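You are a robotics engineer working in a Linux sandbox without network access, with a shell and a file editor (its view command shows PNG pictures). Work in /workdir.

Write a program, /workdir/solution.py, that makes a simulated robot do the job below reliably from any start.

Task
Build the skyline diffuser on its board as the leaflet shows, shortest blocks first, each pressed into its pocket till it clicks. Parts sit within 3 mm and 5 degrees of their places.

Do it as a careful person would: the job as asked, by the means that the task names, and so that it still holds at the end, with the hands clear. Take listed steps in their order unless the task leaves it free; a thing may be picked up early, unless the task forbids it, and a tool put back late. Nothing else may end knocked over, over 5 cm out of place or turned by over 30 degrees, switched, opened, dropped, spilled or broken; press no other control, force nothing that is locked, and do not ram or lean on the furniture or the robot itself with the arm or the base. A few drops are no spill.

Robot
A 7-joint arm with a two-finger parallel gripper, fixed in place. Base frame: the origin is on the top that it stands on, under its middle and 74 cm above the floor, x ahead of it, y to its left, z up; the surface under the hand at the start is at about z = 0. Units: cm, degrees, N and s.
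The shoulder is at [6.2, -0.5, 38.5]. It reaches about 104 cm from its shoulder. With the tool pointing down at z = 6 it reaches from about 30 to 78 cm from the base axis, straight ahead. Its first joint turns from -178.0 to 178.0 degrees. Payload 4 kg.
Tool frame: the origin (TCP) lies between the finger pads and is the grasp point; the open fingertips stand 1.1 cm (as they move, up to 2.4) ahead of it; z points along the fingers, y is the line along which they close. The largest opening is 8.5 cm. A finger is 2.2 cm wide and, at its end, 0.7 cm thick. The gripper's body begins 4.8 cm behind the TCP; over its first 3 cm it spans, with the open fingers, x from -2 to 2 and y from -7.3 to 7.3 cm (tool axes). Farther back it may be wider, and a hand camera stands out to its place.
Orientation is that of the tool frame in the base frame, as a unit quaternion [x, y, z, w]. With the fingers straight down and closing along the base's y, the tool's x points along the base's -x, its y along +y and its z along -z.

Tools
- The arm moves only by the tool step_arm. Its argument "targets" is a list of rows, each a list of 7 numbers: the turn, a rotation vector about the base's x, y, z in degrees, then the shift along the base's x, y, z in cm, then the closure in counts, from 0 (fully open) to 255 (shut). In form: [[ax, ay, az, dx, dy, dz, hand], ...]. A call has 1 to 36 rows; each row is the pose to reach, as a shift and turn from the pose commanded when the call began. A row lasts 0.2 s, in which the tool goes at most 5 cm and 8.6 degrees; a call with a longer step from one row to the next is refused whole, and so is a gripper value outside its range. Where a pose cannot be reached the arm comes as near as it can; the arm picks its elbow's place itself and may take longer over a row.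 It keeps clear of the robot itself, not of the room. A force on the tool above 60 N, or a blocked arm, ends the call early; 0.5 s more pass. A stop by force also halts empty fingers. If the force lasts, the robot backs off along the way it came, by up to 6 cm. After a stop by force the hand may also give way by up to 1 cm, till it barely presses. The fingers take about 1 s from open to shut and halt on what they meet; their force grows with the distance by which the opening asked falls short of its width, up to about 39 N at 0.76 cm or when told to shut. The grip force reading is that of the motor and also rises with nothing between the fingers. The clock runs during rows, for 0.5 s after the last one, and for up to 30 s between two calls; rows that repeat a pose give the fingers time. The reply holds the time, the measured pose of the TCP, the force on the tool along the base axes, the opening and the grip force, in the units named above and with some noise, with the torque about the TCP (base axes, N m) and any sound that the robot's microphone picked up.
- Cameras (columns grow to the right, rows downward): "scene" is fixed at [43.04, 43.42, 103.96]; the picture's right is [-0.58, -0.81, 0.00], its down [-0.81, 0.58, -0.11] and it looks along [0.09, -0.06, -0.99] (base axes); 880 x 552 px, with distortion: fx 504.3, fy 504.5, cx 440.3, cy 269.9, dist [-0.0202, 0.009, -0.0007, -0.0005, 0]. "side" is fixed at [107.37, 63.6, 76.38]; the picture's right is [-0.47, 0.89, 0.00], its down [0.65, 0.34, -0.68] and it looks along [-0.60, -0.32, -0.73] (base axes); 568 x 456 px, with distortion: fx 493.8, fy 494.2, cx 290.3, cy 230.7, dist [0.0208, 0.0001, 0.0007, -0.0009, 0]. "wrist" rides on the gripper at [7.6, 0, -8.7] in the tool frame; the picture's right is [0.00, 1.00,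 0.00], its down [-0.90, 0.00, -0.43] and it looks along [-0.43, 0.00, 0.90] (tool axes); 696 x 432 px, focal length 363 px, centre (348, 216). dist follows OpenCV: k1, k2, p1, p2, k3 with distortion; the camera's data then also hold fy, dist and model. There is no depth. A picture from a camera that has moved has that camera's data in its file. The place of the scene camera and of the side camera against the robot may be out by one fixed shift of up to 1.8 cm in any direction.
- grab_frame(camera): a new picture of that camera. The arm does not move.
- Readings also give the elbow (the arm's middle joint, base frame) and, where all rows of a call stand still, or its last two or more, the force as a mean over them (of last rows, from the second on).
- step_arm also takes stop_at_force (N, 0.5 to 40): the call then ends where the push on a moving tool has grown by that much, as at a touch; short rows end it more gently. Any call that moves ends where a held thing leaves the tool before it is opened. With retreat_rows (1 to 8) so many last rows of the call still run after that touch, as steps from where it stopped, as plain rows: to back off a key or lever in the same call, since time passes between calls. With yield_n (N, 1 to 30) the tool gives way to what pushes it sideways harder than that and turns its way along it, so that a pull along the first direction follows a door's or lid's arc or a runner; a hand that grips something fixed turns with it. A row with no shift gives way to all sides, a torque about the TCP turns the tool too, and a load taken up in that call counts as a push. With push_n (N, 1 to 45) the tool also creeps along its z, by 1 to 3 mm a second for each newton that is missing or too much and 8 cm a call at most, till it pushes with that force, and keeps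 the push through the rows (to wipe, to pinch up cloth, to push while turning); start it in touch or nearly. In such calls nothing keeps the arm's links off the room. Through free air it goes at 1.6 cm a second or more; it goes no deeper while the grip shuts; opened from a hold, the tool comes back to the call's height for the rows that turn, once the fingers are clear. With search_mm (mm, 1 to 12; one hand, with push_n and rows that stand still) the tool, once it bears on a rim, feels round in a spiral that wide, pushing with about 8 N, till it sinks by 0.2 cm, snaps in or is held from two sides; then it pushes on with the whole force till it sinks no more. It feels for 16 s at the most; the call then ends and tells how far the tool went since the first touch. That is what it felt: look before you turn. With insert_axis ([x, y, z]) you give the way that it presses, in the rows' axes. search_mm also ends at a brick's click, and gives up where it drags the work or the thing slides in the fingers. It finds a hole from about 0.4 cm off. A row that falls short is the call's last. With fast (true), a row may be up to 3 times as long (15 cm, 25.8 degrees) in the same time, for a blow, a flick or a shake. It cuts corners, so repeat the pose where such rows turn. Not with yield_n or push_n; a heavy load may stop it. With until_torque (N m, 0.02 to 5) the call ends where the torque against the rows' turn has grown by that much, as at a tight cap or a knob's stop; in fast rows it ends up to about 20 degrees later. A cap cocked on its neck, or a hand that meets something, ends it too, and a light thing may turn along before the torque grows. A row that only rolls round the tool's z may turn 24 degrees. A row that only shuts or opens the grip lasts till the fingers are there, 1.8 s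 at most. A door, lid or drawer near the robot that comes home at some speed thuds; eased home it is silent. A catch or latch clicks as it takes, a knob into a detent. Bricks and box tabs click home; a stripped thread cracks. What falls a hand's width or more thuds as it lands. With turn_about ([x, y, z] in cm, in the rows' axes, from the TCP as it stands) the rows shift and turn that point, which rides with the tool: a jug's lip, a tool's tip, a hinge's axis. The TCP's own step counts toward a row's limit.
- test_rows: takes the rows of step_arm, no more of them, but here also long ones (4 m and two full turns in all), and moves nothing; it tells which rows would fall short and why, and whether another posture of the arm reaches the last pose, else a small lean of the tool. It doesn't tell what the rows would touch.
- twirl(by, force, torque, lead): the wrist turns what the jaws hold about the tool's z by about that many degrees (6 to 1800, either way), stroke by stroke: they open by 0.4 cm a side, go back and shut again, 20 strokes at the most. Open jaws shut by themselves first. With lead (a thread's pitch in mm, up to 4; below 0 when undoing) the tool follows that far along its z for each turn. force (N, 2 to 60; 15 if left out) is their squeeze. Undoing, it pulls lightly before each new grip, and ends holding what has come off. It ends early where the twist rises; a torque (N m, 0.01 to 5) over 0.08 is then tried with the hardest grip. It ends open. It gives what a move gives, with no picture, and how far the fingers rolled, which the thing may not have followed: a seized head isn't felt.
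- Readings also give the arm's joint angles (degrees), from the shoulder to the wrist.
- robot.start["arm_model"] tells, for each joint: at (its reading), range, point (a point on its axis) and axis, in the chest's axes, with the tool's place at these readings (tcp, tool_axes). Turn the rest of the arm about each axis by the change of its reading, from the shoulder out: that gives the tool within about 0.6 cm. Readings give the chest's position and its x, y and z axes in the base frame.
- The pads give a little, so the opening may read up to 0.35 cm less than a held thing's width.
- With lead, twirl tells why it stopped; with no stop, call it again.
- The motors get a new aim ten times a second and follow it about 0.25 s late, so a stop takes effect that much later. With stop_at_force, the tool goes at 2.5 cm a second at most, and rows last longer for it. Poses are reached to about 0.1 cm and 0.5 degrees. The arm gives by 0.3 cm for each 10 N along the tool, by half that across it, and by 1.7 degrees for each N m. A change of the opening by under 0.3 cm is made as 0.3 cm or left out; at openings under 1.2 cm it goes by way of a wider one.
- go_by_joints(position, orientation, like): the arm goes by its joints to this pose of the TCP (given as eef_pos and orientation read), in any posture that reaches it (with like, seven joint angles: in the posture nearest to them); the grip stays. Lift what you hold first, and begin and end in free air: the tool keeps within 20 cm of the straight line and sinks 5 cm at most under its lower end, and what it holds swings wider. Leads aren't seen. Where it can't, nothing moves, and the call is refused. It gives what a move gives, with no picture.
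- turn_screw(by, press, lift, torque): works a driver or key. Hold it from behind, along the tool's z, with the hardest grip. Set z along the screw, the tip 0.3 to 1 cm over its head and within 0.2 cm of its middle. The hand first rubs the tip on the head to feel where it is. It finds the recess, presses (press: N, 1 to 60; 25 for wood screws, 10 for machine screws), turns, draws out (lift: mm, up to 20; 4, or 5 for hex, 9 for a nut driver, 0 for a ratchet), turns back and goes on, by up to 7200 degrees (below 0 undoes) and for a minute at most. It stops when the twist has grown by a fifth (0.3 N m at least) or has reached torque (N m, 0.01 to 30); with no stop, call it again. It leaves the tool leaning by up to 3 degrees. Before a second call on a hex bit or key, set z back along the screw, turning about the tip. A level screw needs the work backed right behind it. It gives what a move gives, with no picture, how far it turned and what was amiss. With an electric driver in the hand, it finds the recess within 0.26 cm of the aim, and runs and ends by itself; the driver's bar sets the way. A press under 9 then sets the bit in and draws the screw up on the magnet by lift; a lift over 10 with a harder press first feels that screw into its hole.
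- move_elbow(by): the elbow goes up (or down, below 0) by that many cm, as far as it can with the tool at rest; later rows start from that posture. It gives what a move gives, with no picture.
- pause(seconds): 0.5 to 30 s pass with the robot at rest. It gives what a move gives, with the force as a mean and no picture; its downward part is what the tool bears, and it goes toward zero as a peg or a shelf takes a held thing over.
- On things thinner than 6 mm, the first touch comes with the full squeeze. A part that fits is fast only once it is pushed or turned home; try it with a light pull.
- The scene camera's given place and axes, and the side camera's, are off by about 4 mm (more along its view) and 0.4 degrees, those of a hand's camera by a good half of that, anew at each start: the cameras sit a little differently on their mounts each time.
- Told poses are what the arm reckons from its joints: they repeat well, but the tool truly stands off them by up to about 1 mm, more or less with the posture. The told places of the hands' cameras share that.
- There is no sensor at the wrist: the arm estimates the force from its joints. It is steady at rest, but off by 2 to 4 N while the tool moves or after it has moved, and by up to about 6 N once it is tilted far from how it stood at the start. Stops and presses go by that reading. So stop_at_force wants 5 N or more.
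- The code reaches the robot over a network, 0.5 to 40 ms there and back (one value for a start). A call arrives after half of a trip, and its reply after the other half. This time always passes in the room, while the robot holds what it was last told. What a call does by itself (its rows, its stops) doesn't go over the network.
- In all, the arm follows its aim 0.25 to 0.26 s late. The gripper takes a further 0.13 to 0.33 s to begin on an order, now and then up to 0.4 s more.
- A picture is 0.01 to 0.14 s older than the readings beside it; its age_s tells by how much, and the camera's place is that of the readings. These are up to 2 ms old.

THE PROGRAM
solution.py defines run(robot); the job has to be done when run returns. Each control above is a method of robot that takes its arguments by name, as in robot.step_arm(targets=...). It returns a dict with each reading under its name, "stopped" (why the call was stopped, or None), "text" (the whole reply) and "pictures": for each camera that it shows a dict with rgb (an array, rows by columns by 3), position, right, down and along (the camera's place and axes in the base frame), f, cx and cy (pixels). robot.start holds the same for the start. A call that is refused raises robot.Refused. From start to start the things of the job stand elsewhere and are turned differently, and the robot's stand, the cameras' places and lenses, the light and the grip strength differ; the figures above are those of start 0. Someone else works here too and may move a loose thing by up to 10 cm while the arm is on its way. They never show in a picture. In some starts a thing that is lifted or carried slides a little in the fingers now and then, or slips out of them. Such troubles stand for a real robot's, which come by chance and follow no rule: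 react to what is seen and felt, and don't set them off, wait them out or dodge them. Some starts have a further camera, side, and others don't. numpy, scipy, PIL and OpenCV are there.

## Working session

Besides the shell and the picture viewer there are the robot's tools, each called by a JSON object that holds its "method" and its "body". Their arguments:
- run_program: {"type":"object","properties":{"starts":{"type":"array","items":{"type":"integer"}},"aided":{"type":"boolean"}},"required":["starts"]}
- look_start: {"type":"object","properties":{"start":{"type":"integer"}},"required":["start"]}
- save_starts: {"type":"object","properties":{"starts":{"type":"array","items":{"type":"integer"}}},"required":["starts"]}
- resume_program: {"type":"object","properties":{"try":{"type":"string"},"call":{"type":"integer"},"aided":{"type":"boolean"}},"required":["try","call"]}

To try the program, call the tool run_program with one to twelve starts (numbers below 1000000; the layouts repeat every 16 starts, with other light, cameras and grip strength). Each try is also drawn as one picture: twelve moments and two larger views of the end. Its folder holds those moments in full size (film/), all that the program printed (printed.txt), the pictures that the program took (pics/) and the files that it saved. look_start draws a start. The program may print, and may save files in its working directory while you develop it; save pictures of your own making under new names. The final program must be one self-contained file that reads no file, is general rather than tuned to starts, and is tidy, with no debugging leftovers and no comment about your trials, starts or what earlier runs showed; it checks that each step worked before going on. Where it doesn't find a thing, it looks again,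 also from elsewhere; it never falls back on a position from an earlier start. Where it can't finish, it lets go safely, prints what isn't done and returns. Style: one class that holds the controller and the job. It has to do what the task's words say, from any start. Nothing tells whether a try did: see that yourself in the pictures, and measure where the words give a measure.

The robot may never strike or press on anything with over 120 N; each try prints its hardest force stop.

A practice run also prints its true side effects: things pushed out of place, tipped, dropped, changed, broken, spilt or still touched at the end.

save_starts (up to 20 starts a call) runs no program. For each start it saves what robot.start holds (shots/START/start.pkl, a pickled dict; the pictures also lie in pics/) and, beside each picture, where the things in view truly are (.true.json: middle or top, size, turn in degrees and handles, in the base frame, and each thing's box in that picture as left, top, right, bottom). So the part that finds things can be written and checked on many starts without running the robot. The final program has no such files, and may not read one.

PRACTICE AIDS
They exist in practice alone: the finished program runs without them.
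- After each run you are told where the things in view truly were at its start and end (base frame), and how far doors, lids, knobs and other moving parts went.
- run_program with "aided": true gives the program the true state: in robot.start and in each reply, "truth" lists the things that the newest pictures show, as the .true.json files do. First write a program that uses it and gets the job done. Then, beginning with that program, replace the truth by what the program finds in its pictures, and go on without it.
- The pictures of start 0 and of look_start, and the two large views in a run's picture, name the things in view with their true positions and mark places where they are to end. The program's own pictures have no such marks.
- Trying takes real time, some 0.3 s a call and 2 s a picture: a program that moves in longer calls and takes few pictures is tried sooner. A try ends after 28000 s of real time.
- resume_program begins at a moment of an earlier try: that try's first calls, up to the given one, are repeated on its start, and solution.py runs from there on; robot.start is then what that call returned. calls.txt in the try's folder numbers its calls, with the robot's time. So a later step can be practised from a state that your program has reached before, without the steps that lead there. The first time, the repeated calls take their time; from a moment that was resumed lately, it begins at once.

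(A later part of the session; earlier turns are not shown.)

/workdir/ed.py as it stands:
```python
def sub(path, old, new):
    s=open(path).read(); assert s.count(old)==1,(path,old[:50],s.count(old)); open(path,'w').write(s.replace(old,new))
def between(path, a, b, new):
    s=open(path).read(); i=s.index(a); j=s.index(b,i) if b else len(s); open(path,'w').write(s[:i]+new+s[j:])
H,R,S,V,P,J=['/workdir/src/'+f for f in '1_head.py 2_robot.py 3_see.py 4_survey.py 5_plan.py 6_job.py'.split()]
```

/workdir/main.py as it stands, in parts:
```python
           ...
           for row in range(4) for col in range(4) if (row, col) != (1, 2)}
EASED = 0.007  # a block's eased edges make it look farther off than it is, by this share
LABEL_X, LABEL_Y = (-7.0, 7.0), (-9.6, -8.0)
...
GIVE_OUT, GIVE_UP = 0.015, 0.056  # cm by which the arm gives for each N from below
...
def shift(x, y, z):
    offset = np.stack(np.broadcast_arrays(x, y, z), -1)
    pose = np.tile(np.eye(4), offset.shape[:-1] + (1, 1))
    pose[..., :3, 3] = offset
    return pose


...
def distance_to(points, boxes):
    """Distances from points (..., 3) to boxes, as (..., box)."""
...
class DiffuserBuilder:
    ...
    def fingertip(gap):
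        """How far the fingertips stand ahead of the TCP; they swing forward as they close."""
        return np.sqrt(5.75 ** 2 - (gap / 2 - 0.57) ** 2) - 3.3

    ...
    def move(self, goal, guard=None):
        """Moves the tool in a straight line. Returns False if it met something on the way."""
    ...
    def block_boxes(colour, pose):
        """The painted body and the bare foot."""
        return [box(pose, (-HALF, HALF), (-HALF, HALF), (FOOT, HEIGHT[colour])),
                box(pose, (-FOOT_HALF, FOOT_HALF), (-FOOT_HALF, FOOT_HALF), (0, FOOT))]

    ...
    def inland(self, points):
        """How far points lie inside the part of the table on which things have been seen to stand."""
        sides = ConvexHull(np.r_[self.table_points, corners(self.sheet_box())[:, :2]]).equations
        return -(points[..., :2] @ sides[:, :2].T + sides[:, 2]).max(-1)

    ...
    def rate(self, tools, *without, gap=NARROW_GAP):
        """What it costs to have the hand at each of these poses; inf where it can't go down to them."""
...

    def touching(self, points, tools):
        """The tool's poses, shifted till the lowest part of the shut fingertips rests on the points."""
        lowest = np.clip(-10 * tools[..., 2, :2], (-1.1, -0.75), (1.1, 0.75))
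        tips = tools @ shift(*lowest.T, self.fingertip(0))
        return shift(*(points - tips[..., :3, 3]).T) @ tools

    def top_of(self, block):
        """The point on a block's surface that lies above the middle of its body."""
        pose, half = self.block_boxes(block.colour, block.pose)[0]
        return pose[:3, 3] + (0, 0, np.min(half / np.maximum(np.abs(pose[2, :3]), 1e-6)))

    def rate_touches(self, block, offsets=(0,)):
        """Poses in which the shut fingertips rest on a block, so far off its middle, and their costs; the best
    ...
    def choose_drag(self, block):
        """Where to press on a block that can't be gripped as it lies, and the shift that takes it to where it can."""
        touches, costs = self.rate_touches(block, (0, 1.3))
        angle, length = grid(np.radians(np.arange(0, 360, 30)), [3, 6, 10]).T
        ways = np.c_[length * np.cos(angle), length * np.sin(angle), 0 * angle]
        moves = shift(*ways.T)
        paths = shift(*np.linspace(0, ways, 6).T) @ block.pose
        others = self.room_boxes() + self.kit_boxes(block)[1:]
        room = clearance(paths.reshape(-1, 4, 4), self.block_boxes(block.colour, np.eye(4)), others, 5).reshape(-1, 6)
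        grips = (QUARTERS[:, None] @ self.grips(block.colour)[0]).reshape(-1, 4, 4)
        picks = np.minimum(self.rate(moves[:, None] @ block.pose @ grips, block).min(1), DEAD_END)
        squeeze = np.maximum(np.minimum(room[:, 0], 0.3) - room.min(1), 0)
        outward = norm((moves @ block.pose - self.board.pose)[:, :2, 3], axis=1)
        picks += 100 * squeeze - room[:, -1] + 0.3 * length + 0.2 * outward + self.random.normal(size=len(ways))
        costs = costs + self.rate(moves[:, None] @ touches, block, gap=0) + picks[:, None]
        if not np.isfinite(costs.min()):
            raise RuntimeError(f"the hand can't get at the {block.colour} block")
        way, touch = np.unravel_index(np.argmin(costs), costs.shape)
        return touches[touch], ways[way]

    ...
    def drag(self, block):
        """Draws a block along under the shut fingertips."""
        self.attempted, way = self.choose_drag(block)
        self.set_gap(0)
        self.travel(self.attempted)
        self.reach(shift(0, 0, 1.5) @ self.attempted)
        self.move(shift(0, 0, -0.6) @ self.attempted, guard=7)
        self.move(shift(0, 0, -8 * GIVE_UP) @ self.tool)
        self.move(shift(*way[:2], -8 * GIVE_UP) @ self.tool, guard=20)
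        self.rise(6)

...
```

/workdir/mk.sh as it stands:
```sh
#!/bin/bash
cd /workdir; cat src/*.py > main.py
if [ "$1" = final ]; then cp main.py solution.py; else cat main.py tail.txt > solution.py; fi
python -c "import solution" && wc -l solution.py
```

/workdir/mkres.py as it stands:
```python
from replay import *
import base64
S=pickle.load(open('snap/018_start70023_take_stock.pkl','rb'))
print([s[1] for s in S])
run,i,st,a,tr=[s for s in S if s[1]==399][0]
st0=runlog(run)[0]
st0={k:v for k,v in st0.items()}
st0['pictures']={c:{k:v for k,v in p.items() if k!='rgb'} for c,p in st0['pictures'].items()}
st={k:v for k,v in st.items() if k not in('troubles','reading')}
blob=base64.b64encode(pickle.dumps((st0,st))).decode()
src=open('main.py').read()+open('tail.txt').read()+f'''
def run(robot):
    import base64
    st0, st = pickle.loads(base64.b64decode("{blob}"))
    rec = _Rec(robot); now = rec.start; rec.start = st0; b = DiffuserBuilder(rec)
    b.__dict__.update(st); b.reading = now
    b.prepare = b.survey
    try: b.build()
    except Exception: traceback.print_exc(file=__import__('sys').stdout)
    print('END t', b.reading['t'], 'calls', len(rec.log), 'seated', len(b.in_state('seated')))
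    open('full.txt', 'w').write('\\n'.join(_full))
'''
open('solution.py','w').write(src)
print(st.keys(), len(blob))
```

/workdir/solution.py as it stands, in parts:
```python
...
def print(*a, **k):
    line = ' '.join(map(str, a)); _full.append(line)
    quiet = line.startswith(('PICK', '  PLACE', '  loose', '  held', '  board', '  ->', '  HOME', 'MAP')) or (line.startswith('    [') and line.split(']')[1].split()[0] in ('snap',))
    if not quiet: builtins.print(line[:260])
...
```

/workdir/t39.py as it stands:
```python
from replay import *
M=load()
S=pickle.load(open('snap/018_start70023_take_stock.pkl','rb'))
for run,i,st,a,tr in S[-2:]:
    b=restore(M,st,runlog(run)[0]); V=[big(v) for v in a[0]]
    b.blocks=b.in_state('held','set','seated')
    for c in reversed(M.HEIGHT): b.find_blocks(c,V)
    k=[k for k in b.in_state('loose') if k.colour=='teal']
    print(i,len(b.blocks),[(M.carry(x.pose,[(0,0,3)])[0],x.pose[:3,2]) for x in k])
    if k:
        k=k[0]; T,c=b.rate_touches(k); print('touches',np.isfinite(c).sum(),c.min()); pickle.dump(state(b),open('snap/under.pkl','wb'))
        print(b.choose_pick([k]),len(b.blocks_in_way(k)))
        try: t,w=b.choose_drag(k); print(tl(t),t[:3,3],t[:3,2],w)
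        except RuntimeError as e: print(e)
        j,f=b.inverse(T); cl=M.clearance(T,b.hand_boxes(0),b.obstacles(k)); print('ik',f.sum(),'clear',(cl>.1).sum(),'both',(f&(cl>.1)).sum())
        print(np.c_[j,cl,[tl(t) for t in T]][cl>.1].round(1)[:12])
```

{"method": "resume_program", "body": {"try": "018_start70023", "call": 399}}

```text
start 70023: the program ran to its end; ended at 763 s after 22 calls; force stops 0; side effects: none; picture: runs/022_start70023/film.png
truly, at the start (base frame, cm): diffuser board middle [32.2, -39.9, 2.2], turned 135.0 degrees; yellow block middle [32.8, -16.1, 1.8], turned 148.0 degrees; yellow block middle [60.0, -46.2, 1.8], turned 161.0 degrees; yellow block middle [24.6, -13.9, 1.8], turned 110.0 degrees; yellow block middle [33.8, -58.9, 1.8], turned 146.0 degrees; teal block middle [44.6, -47.8, 3.0], turned 111.0 degrees; teal block middle [10.5, -23.0, 1.9], turned 37.0 degrees; teal block middle [14.0, -38.1, 1.9], turned -39.0 degrees; red block middle [49.9, -42.8, 1.9], turned -67.0 degrees; red block middle [39.5, -53.2, 4.3], turned 137.0 degrees; red block middle [41.1, -25.3, 4.3], turned 107.0 degrees; red block middle [42.6, -63.1, 4.3], turned 125.0 degrees; black block middle [27.9, -20.7, 5.5], turned 142.0 degrees; black block middle [52.4, -55.8, 5.5], turned 141.0 degrees; black block middle [21.0, -31.9, 1.9], turned 20.0 degrees; black block middle [6.4, -30.4, 5.5], turned 110.0 degrees
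truly, at the end (base frame, cm): diffuser board middle [32.3, -39.9, 2.2], turned 135.0 degrees; yellow block middle [28.9, -46.1, 5.1], turned 135.0 degrees; yellow block middle [28.9, -34.8, 5.1], turned 135.0 degrees; yellow block middle [40.2, -40.4, 5.1], turned -135.0 degrees; yellow block middle [34.5, -40.4, 5.1], turned 135.0 degrees; teal block middle [34.5, -34.8, 6.3], turned -45.0 degrees; teal block middle [10.5, -14.8, 1.9], turned 77.0 degrees; teal block middle [23.2, -40.4, 6.3], turned -45.0 degrees; red block middle [49.9, -42.8, 1.9], turned -67.0 degrees; red block middle [39.5, -53.2, 4.3], turned 137.0 degrees; red block middle [41.1, -25.3, 4.3], turned 107.0 degrees; red block middle [42.6, -63.1, 4.3], turned 125.0 degrees; black block middle [27.9, -20.7, 5.5], turned 142.0 degrees; black block middle [52.4, -55.8, 5.5], turned 141.0 degrees; black block middle [21.0, -31.9, 1.9], turned 20.0 degrees; black block middle [-4.7, -34.1, 5.5], turned -60.0 degrees
STOCK 15 views 3 cpu 3 [('b', [26.2, -29.8, 1.9], 0.0), ('r', [51.7, -46.6, 1.9], -0.0), ('t', [13.2, -13.1, 1.9], -0.0)] t 742.7
top [ 10.42 -15.26   3.8 ]
DRAG teal [ 13.23 -13.09   1.9 ] 20 [ -0. -10.   0.] 10
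attempted [[  0.24  -0.97  -0.09  10.7 ]
 [ -0.91  -0.26   0.33 -16.32]
 [ -0.34   0.    -0.94   6.45]
 [  0.     0.     0.     1.  ]]
step_arm [  0.   0.   0.   0.   0.   0. 255.] [31.61, -33.07, 35.25] [-1.7, -1.1, -1.0] [0.12, -0.54, 0.08] [-51.7, 5.8, 0.2, 114.8, 1.0, 39.6, 0.8] 
go_by_joints [0] [10.7, -16.3, 15.14] [-3.2, -2.0, 1.1] [0.26, -0.53, 0.03] [-73.8, 29.8, 1.3, 138.2, -1.5, 31.9, 1.3] 
step_arm [  0.1    0.17   0.09   0.    -0.02   0.01 255.  ] [10.7, -16.29, 15.13] [-3.3, -2.0, 0.8] [0.27, -0.55, 0.06] [-73.6, 29.8, 1.3, 138.2, -1.4, 31.8, 1.2] 
step_arm [  0.12   0.01   0.06   0.    -0.03  -7.18 255.  ] [10.69, -16.39, 8.0] [-1.8, -1.0, 0.1] [0.13, -0.4, -0.05] [-73.4, 44.6, 1.2, 138.7, -2.3, 16.9, 1.6] 
step_arm [ -0.07  -0.42  -0.     0.01   0.07  -2.15 255.  ] [10.72, -16.35, 6.4] [-0.6, -1.2, -0.9] [0.16, -0.04, -0.07] [-74.2, 47.8, 0.6, 138.8, -2.4, 13.4, 2.1] stopped in row 5: the force on the tool 
step_arm [  0.     0.     0.     0.     0.    -0.45 255.  ] [10.72, -16.35, 6.39] [-0.7, -1.6, 10.2] [0.13, -0.03, -0.07] [-74.2, 47.8, 0.6, 138.8, -2.4, 13.3, 2.1] 
Traceback (most recent call last):
  File "solution.py", line 1647, in run
    try: b.build()
         ~~~~~~~^^
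  File "solution.py", line 1551, in build
    stage()
    ~~~~~^^
  File "solution.py", line 1527, in work
    self.advance()
    ~~~~~~~~~~~~^^
  File "solution.py", line 1496, in advance
    self.fetch()
    ~~~~~~~~~~^^
  File "solution.py", line 1507, in fetch
    self.drag(blocks[self.random.integers(len(blocks))])
    ~~~~~~~~~^^^^^^^^^^^^^^^^^^^^^^^^^^^^^^^^^^^^^^^^^^^
  File "solution.py", line 1659, in _drag
    if isinstance(r, dict): print(name, np.round(kw.get('targets', [[0]])[-1], 2), r['eef_pos'], r['contact_force'], r['ft_torque'], r['joint angles'], (r['stopped'] or '')[:40])
                                                                                   ~^^^^^^^^^^^
KeyError: 'eef_pos'
END t 763.0 calls 22 seated 6
```

```bash
cd /workdir && ls runs/022_start70023/pics; python - <<'EOF'
import cv2,glob,numpy as np
f=sorted(glob.glob('/workdir/runs/022_start70023/pics/*wrist.png'))[-2:]
g=sorted(glob.glob('/workdir/runs/022_start70023/pics/*scene.png'))[-2:]
print(f,g)
a=np.hstack([cv2.imread(x) for x in f])
b=np.hstack([cv2.resize(cv2.imread(x)[200:470,420:855],(696,432)) for x in g])
cv2.imwrite('/workdir/v/drag.png',np.vstack([a,b]))
EOF
```

```text
449_wrist.json
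449_wrist.png
453_wrist.json
453_wrist.png
456_wrist.json
456_wrist.png
459_wrist.json
459_wrist.png
466_wrist.json
466_wrist.png
467_scene.json
467_scene.png
469_wrist.json
469_wrist.png
470_scene.json
470_scene.png
['/workdir/runs/022_start70023/pics/466_wrist.png', '/workdir/runs/022_start70023/pics/469_wrist.png'] ['/workdir/runs/022_start70023/pics/467_scene.png', '/workdir/runs/022_start70023/pics/470_scene.png']
```

View /workdir/v/drag.png

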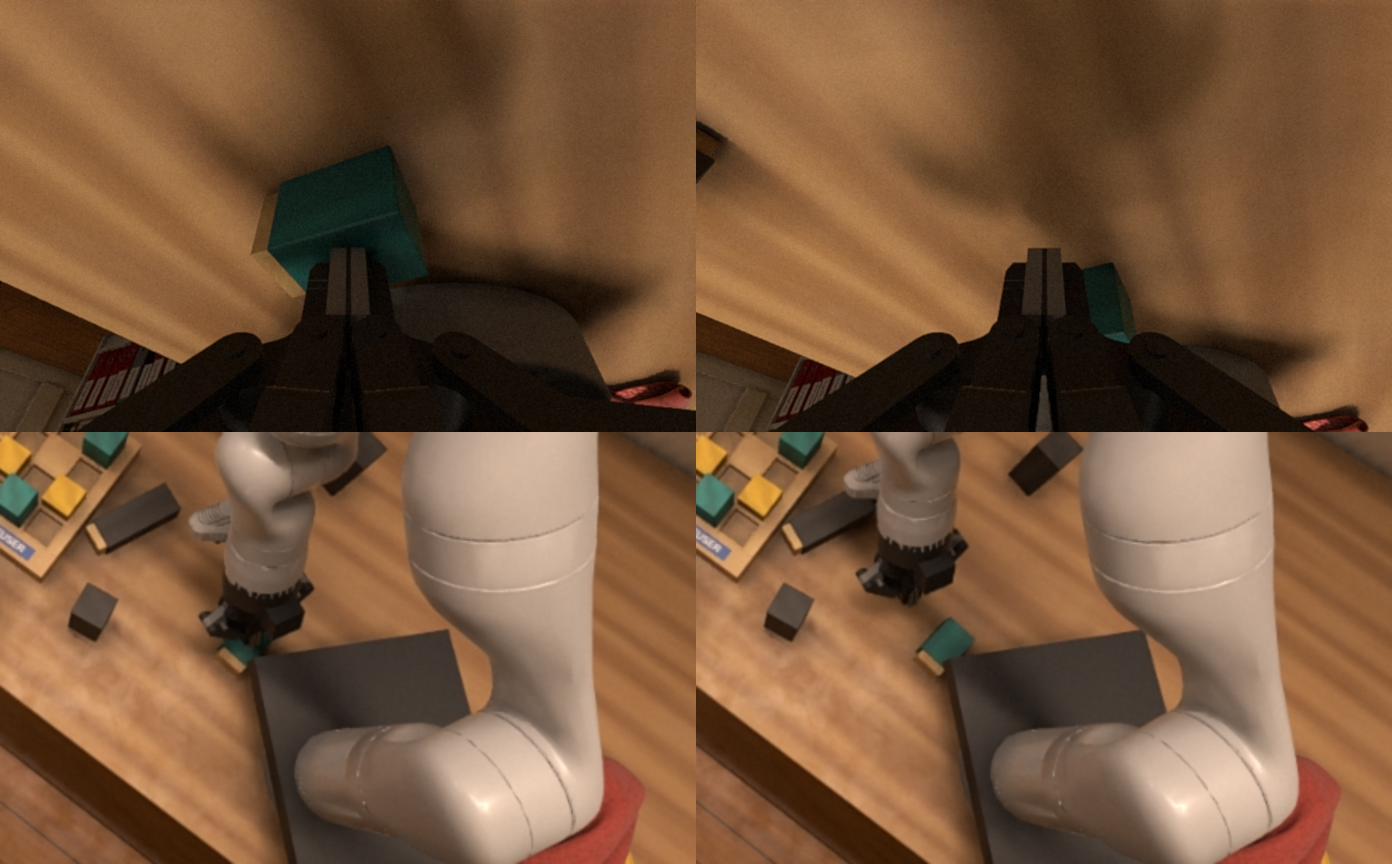

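```bash
cd /workdir && cp -r src src_v5 && python - <<'EOF'
from ed import *
sub(P,'''    def touching(self, points, tools):
        """The tool's poses, shifted till the lowest part of the shut fingertips rests on the points."""
        lowest = np.clip(-10 * tools[..., 2, :2], (-1.1, -0.75), (1.1, 0.75))
        tips = tools @ shift(*lowest.T, self.fingertip(0))
        return shift(*(points - tips[..., :3, 3]).T) @ tools
''','''    def tips_of(self, tools):
        """For each pose of the tool, the lowest point of the shut fingertips."""
        lowest = np.clip(-10 * tools[..., 2, :2], (-1.1, -0.75), (1.1, 0.75))
        return (tools @ shift(*lowest.T, self.fingertip(0)))[..., :3, 3]

    def touching(self, points, tools):
        """The tool's poses, shifted till the shut fingertips rest on the points."""
        return shift(*(points - self.tips_of(tools)).T) @ tools
''')
sub(P,'''        """Where to press on a block that can't be gripped as it lies, and the shift that takes it to where it can."""
        touches, costs = self.rate_touches(block, (0, 1.3))
''','''        """Where to press on a block that can't be gripped as it lies, and the shift that takes it to where it can.
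        It slides rather than tips as long as the line of the push meets the table under it."""
        touches, costs = self.rate_touches(block, (-1.0, 0, 1.3))
''')
sub(P,'''        costs = costs + self.rate(moves[:, None] @ touches, block, gap=0) + picks[:, None]
''','''        tips = self.tips_of(touches)
        pushes = tips + FRICTION * tips[:, 2:] * (ways / length[:, None])[:, None]
        tipping = distance_to(pushes, self.block_boxes(block.colour, block.pose)).min(-1)
        costs = costs + self.rate(moves[:, None] @ touches, block, gap=0) + picks[:, None] + 40 * np.minimum(tipping, 1)
''')
sub(H,'''EASED = 0.007''','''FRICTION = 0.65  # between a block and the table, at the most
EASED = 0.007''')
sub(J,'''self.move(shift(*way[:2], -8 * GIVE_UP) @ self.tool, guard=20)''','''self.move(shift(*way[:2], -4 * GIVE_UP) @ self.tool, guard=20)''')
EOF
awk 'length>120 {print FILENAME": "FNR}' src/*.py; ./mk.sh && python t39.py | head -20; cat t40.py
```

```text
1647 solution.py
399 15 [(array([ 10.91, -14.9 ,   1.9 ]), array([-0.79, -0.61, -0.  ]))]
touches 7 31.54112397763056
None 0
20 [ 11.25 -16.02   6.46] [-0.24  0.24 -0.94] [-8.66 -5.    0.  ]
ik 33 clear 8 both 8
[[ -92.4   62.9    0.   113.9  -12.    53.1  134.1    0.2   50. ]
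 [ -74.8   63.1    0.   111.3   -0.2   55.7 -135.     0.2   50. ]
 [ -65.7   63.     0.   111.7    5.3   55.2 -134.4    0.4   50. ]
 [ -56.5   62.9    0.   113.4   10.9   53.6 -134.1    0.3   50. ]
 [ -47.2   62.8    0.   116.3   17.    50.9 -134.7    0.2   50. ]
 [-101.8   62.8    0.   116.9  -18.2   50.2  134.9    0.4   50. ]
 [-111.3   62.9    0.   121.   -25.2   46.4  137.2    0.3   50. ]
 [ -37.3   63.1    0.   120.  -156.7  -47.1   -1.6    0.1   50. ]]
410 15 [(array([ 10.89, -14.93,   1.9 ]), array([-0.79, -0.62, -0.  ]))]
touches 7 31.51311923117357
None 0
20 [ 10.74 -16.32   6.45] [-0.09  0.33 -0.94] [8.66 5.   0.  ]
ik 33 clear 8 both 8
[[ -92.5   62.9    0.   113.8  -12.    53.2  134.1    0.3   50. ]
 [ -74.8   63.1    0.   111.3   -0.2   55.7 -135.     0.3   50. ]
from mock import *
import io,contextlib
rng=np.random.default_rng(int(sys.argv[1]))
for n in range(14):
    s=int(rng.choice([7,5,11,4,1,2])); b=make(s,0,0)
    k=min(b.blocks,key=lambda k:M.distance_to(k.pose[:3,3],b.room_boxes()[:1])[0]+rng.uniform(0,4))
    for _ in range(5000):
        g=b.resting_poses(k.colour)[0 if k.pose[2,2]>.5 else 2]
        xy=k.pose[:2,3]+rng.uniform(-11,11,2); p=M.shift(*xy,0)@M.turn('z',rng.uniform(0,360))@g[0]
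        if norm(xy-k.pose[:2,3])<12 and M.distance_to(np.r_[xy,2],b.room_boxes()[:1])[0]<5 and M.clearance(p[None],b.block_boxes(k.colour,np.eye(4)),b.room_boxes(False)+b.loose_boxes(k)+[b.board_box()])[0]>0: k.pose=p; break
    else: continue
    d=M.distance_to(np.r_[xy,2],b.room_boxes()[:1])[0]; up=k.pose[2,2]>.5
    f=io.StringIO(); t=time.time()
    with contextlib.redirect_stdout(f): b.work()
    import re
    print(s,k.colour,'up' if up else 'lying',xy.round(1),f'd{d:.1f}',len(b.in_state('seated')),f'{time.time()-t:.0f}s',re.findall(r'DRAG\S*',b.out),b.out.count('>T'),list(b.notes)[:1] or '',set(f.getvalue().splitlines()) or '',flush=True)
```

```bash
cd /workdir && python mkres.py && (python t40.py 1 > a.txt 2>&1 &) ; sleep 1
```

```text
[20, 137, 301, 399, 410]
dict_keys(['closure', 'clicked', 'random', 'shoulder', 'links', 'lens', 'mount', 'wood', 'board', 'sheet', 'held', 'grip', 'blocks', 'colours', 'table_points', 'attempted', 'failed_poses', 'jammed', 'shaken']) 14260
```

{"method": "resume_program", "body": {"try": "018_start70023", "call": 399}}

```text
start 70023: the program ran to its end; ended at 1478 s after 430 calls; force stops 0; side effects: none; picture: runs/023_start70023/film.png
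truly, at the start (base frame, cm): diffuser board middle [32.2, -39.9, 2.2], turned 135.0 degrees; yellow block middle [32.8, -16.1, 1.8], turned 148.0 degrees; yellow block middle [60.0, -46.2, 1.8], turned 161.0 degrees; yellow block middle [24.6, -13.9, 1.8], turned 110.0 degrees; yellow block middle [33.8, -58.9, 1.8], turned 146.0 degrees; teal block middle [44.6, -47.8, 3.0], turned 111.0 degrees; teal block middle [10.5, -23.0, 1.9], turned 37.0 degrees; teal block middle [14.0, -38.1, 1.9], turned -39.0 degrees; red block middle [49.9, -42.8, 1.9], turned -67.0 degrees; red block middle [39.5, -53.2, 4.3], turned 137.0 degrees; red block middle [41.1, -25.3, 4.3], turned 107.0 degrees; red block middle [42.6, -63.1, 4.3], turned 125.0 degrees; black block middle [27.9, -20.7, 5.5], turned 142.0 degrees; black block middle [52.4, -55.8, 5.5], turned 141.0 degrees; black block middle [21.0, -31.9, 1.9], turned 20.0 degrees; black block middle [6.4, -30.4, 5.5], turned 110.0 degrees
truly, at the end (base frame, cm): diffuser board middle [32.3, -39.9, 2.2], turned 135.0 degrees; yellow block middle [28.9, -46.1, 5.1], turned 135.0 degrees; yellow block middle [28.9, -34.8, 5.1], turned 135.0 degrees; yellow block middle [40.2, -40.5, 5.1], turned -135.0 degrees; yellow block middle [34.5, -40.4, 5.1], turned 135.0 degrees; teal block middle [34.5, -34.8, 6.3], turned -45.0 degrees; teal block middle [34.5, -46.1, 6.3], turned 45.0 degrees; teal block middle [23.2, -40.4, 6.3], turned -45.0 degrees; red block middle [31.7, -48.9, 7.6], turned 135.0 degrees; red block middle [26.0, -37.6, 7.6], turned 135.0 degrees; red block middle [31.7, -37.6, 7.6], turned 45.0 degrees; red block middle [37.4, -37.6, 7.6], turned 135.0 degrees; black block middle [31.7, -43.3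, 8.8], turned -135.0 degrees; black block middle [31.7, -32.0, 8.8], turned 135.0 degrees; black block middle [37.4, -43.3, 8.8], turned -45.0 degrees; black block middle [26.0, -43.3, 8.8], turned 135.0 degrees
STOCK 15 views 3 cpu 5 [('b', [26.2, -29.8, 1.9], 0.0), ('r', [51.7, -46.6, 1.9], -0.0), ('t', [13.2, -13.1, 1.9], -0.0)] t 742.8
DRAG teal [ 13.24 -13.1    1.9 ] 20 [8.66 5.   0.  ] 10
INSPECT teal [ 19.47 -13.73   4.1 ] 0 38
STOCK 15 views 6 cpu 10 [('b', [26.2, -29.8, 1.9], -0.0), ('r', [51.7, -46.6, 1.9], -0.0), ('t', [21.4, -8.2, 1.9], -0.0)] t 808.8
The diffuser is built.
END t 1477.8 calls 430 seated 15
```

```bash
cd /workdir && cat a.txt && python - <<'EOF'
from ed import *
sub(P,'''        outward = norm((moves @ block.pose - self.board.pose)[:, :2, 3], axis=1)
        picks += 100 * squeeze - room[:, -1] + 0.3 * length + 0.2 * outward + self.random.normal(size=len(ways))
''','''        ends = self.top_of(block) + ways
        outward = 0.2 * norm((ends - self.board.pose[:3, 3])[:, :2], axis=1) + 6 * np.maximum(-self.inland(ends), 0)
        picks += 100 * squeeze - room[:, -1] + 0.3 * length + outward + self.random.normal(size=len(ways))
''')
EOF
awk 'length>120 {print FILENAME": "FNR}' src/*.py; ./mk.sh && python t39.py | grep -E "^(20|30|40|50|0|5|10) "; (python t40.py 2 > b.txt 2>&1 &); timeout 550 python t40.py 1; cat b.txt
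```

```text
11 black up [ 14.6 -13.7] d2.8 15 9s [] 2  
4 yellow up [  9.2 -17.2] d3.7 15 6s [] 1  
11 black up [16.8 -9.1] d4.9 15 12s [] 2  
7 teal lying [  7.2 -12.5] d0.0 6 14s [] 3  {"Looking again: the hand can't get at the teal block."}
7 teal lying [ 10.6 -13.1] d0.0 6 15s [] 3  {"Looking again: the hand can't get at the teal block."}
1 teal up [ 16.2 -12.8] d4.3 15 14s [] 3  
2 black up [16.1 15.2] d4.2 15 17s [] 4  
2 black up [12.8 24.1] d2.3 15 14s [] 4  
7 teal lying [ 13.4 -16.7] d3.6 15 28s [] 7  
4 yellow up [ 13.1 -15.8] d2.6 15 8s [] 1  
7 teal lying [  4.  -18.2] d4.7 15 27s [] 7  
4 yellow up [ 14.6 -17.1] d4.5 15 5s [] 1  
2 black up [ 9.6 26.6] d4.6 15 16s [] 4  
2 black up [13.8 26.1] d4.5 15 15s [] 4  
1648 solution.py
20 [ 11.25 -16.02   6.46] [-0.24  0.24 -0.94] [-8.66 -5.    0.  ]
20 [ 10.74 -16.32   6.45] [-0.09  0.33 -0.94] [8.66 5.   0.  ]
11 black up [ 14.6 -13.7] d2.8 15 13s [] 2  
4 yellow up [  9.2 -17.2] d3.7 15 8s [] 1  
11 black up [16.8 -9.1] d4.9 15 13s [] 2  
7 teal lying [  7.2 -12.5] d0.0 6 20s [] 3  {"Looking again: the hand can't get at the teal block."}
7 teal lying [ 10.6 -13.1] d0.0 6 19s [] 3  {"Looking again: the hand can't get at the teal block."}
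1 teal up [ 16.2 -12.8] d4.3 15 17s [] 3  
2 black up [16.1 15.2] d4.2 15 22s [] 4  
2 black up [12.8 24.1] d2.3 15 19s [] 4  
7 teal lying [ 13.4 -16.7] d3.6 15 32s [] 7  
4 yellow up [ 13.1 -15.8] d2.6 15 8s [] 1  
7 teal lying [  4.  -18.2] d4.7 15 38s [] 7  
4 yellow up [ 14.6 -17.1] d4.5 15 8s [] 1  
2 black up [ 9.6 26.6] d4.6 15 19s [] 4  
2 black up [13.8 26.1] d4.5 15 16s [] 4  
2 black up [15.  17.1] d3.1 15 21s [] 4  
5 teal lying [ 13.8 -16.4] d3.5 15 18s [] 4  
7 teal lying [  4.3 -18.1] d4.6 15 39s [] 8  
4 yellow up [ 15.2 -16.9] d4.8 15 10s [] 2  
7 teal lying [ 13.9 -12.2] d2.0 15 30s [] 6  
2 black up [ 8.9 25.5] d3.5 15 19s [] 4  
11 yellow up [ 13.2 -11.7] d1.3 15 12s ['DRAGy50:3~2'] 2  
5 teal lying [ 10.4 -18.4] d4.9 15 22s [] 4  
5 teal lying [ 13.4 -16.1] d3.0 15 19s [] 4  
4 yellow up [  7.4 -15.8] d2.3 15 8s ['DRAGy30:3'] 1  
1 teal up [ 15.3 -17.1] d4.9 15 12s [] 2  
1 teal up [ 15.7 -11.7] d3.8 15 14s [] 2  
2 black up [ 5.3 24.9] d2.9 15 17s [] 4  
```

```bash
cd /workdir && sleep 20; ./mk.sh final && cp solution.py final_v2.py && (python -m pyflakes solution.py 2>/dev/null || true) && python - <<'EOF'
import re,ast
s=open('/workdir/solution.py').read()
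t=ast.parse(s)
names=[n.name for n in ast.walk(t) if isinstance(n,ast.FunctionDef)]+[x.id for n in t.body if isinstance(n,ast.Assign) for g in n.targets for x in ast.walk(g) if isinstance(x,ast.Name)]
print('used once:',[n for n in names if len(re.findall(r'\b'+n+r'\b',s))<2])
print('classes',[n.name for n in ast.walk(t) if isinstance(n,ast.ClassDef)])
print([l for l in s.splitlines() if re.search(r'open\(|pickle|truth|print\(',l)])
EOF
```

```text
1569 solution.py
used once: ['__init__']
classes ['DiffuserBuilder']
['                print(f"A view is out of reach: {reason}")', '                print(f"Looking again: {reason}.")', '                print(f"Stopped: {reason}.")', '        print(f"Not done: no block has clicked home in {\'; \'.join(left)}." if left else "The diffuser is built.")']
```

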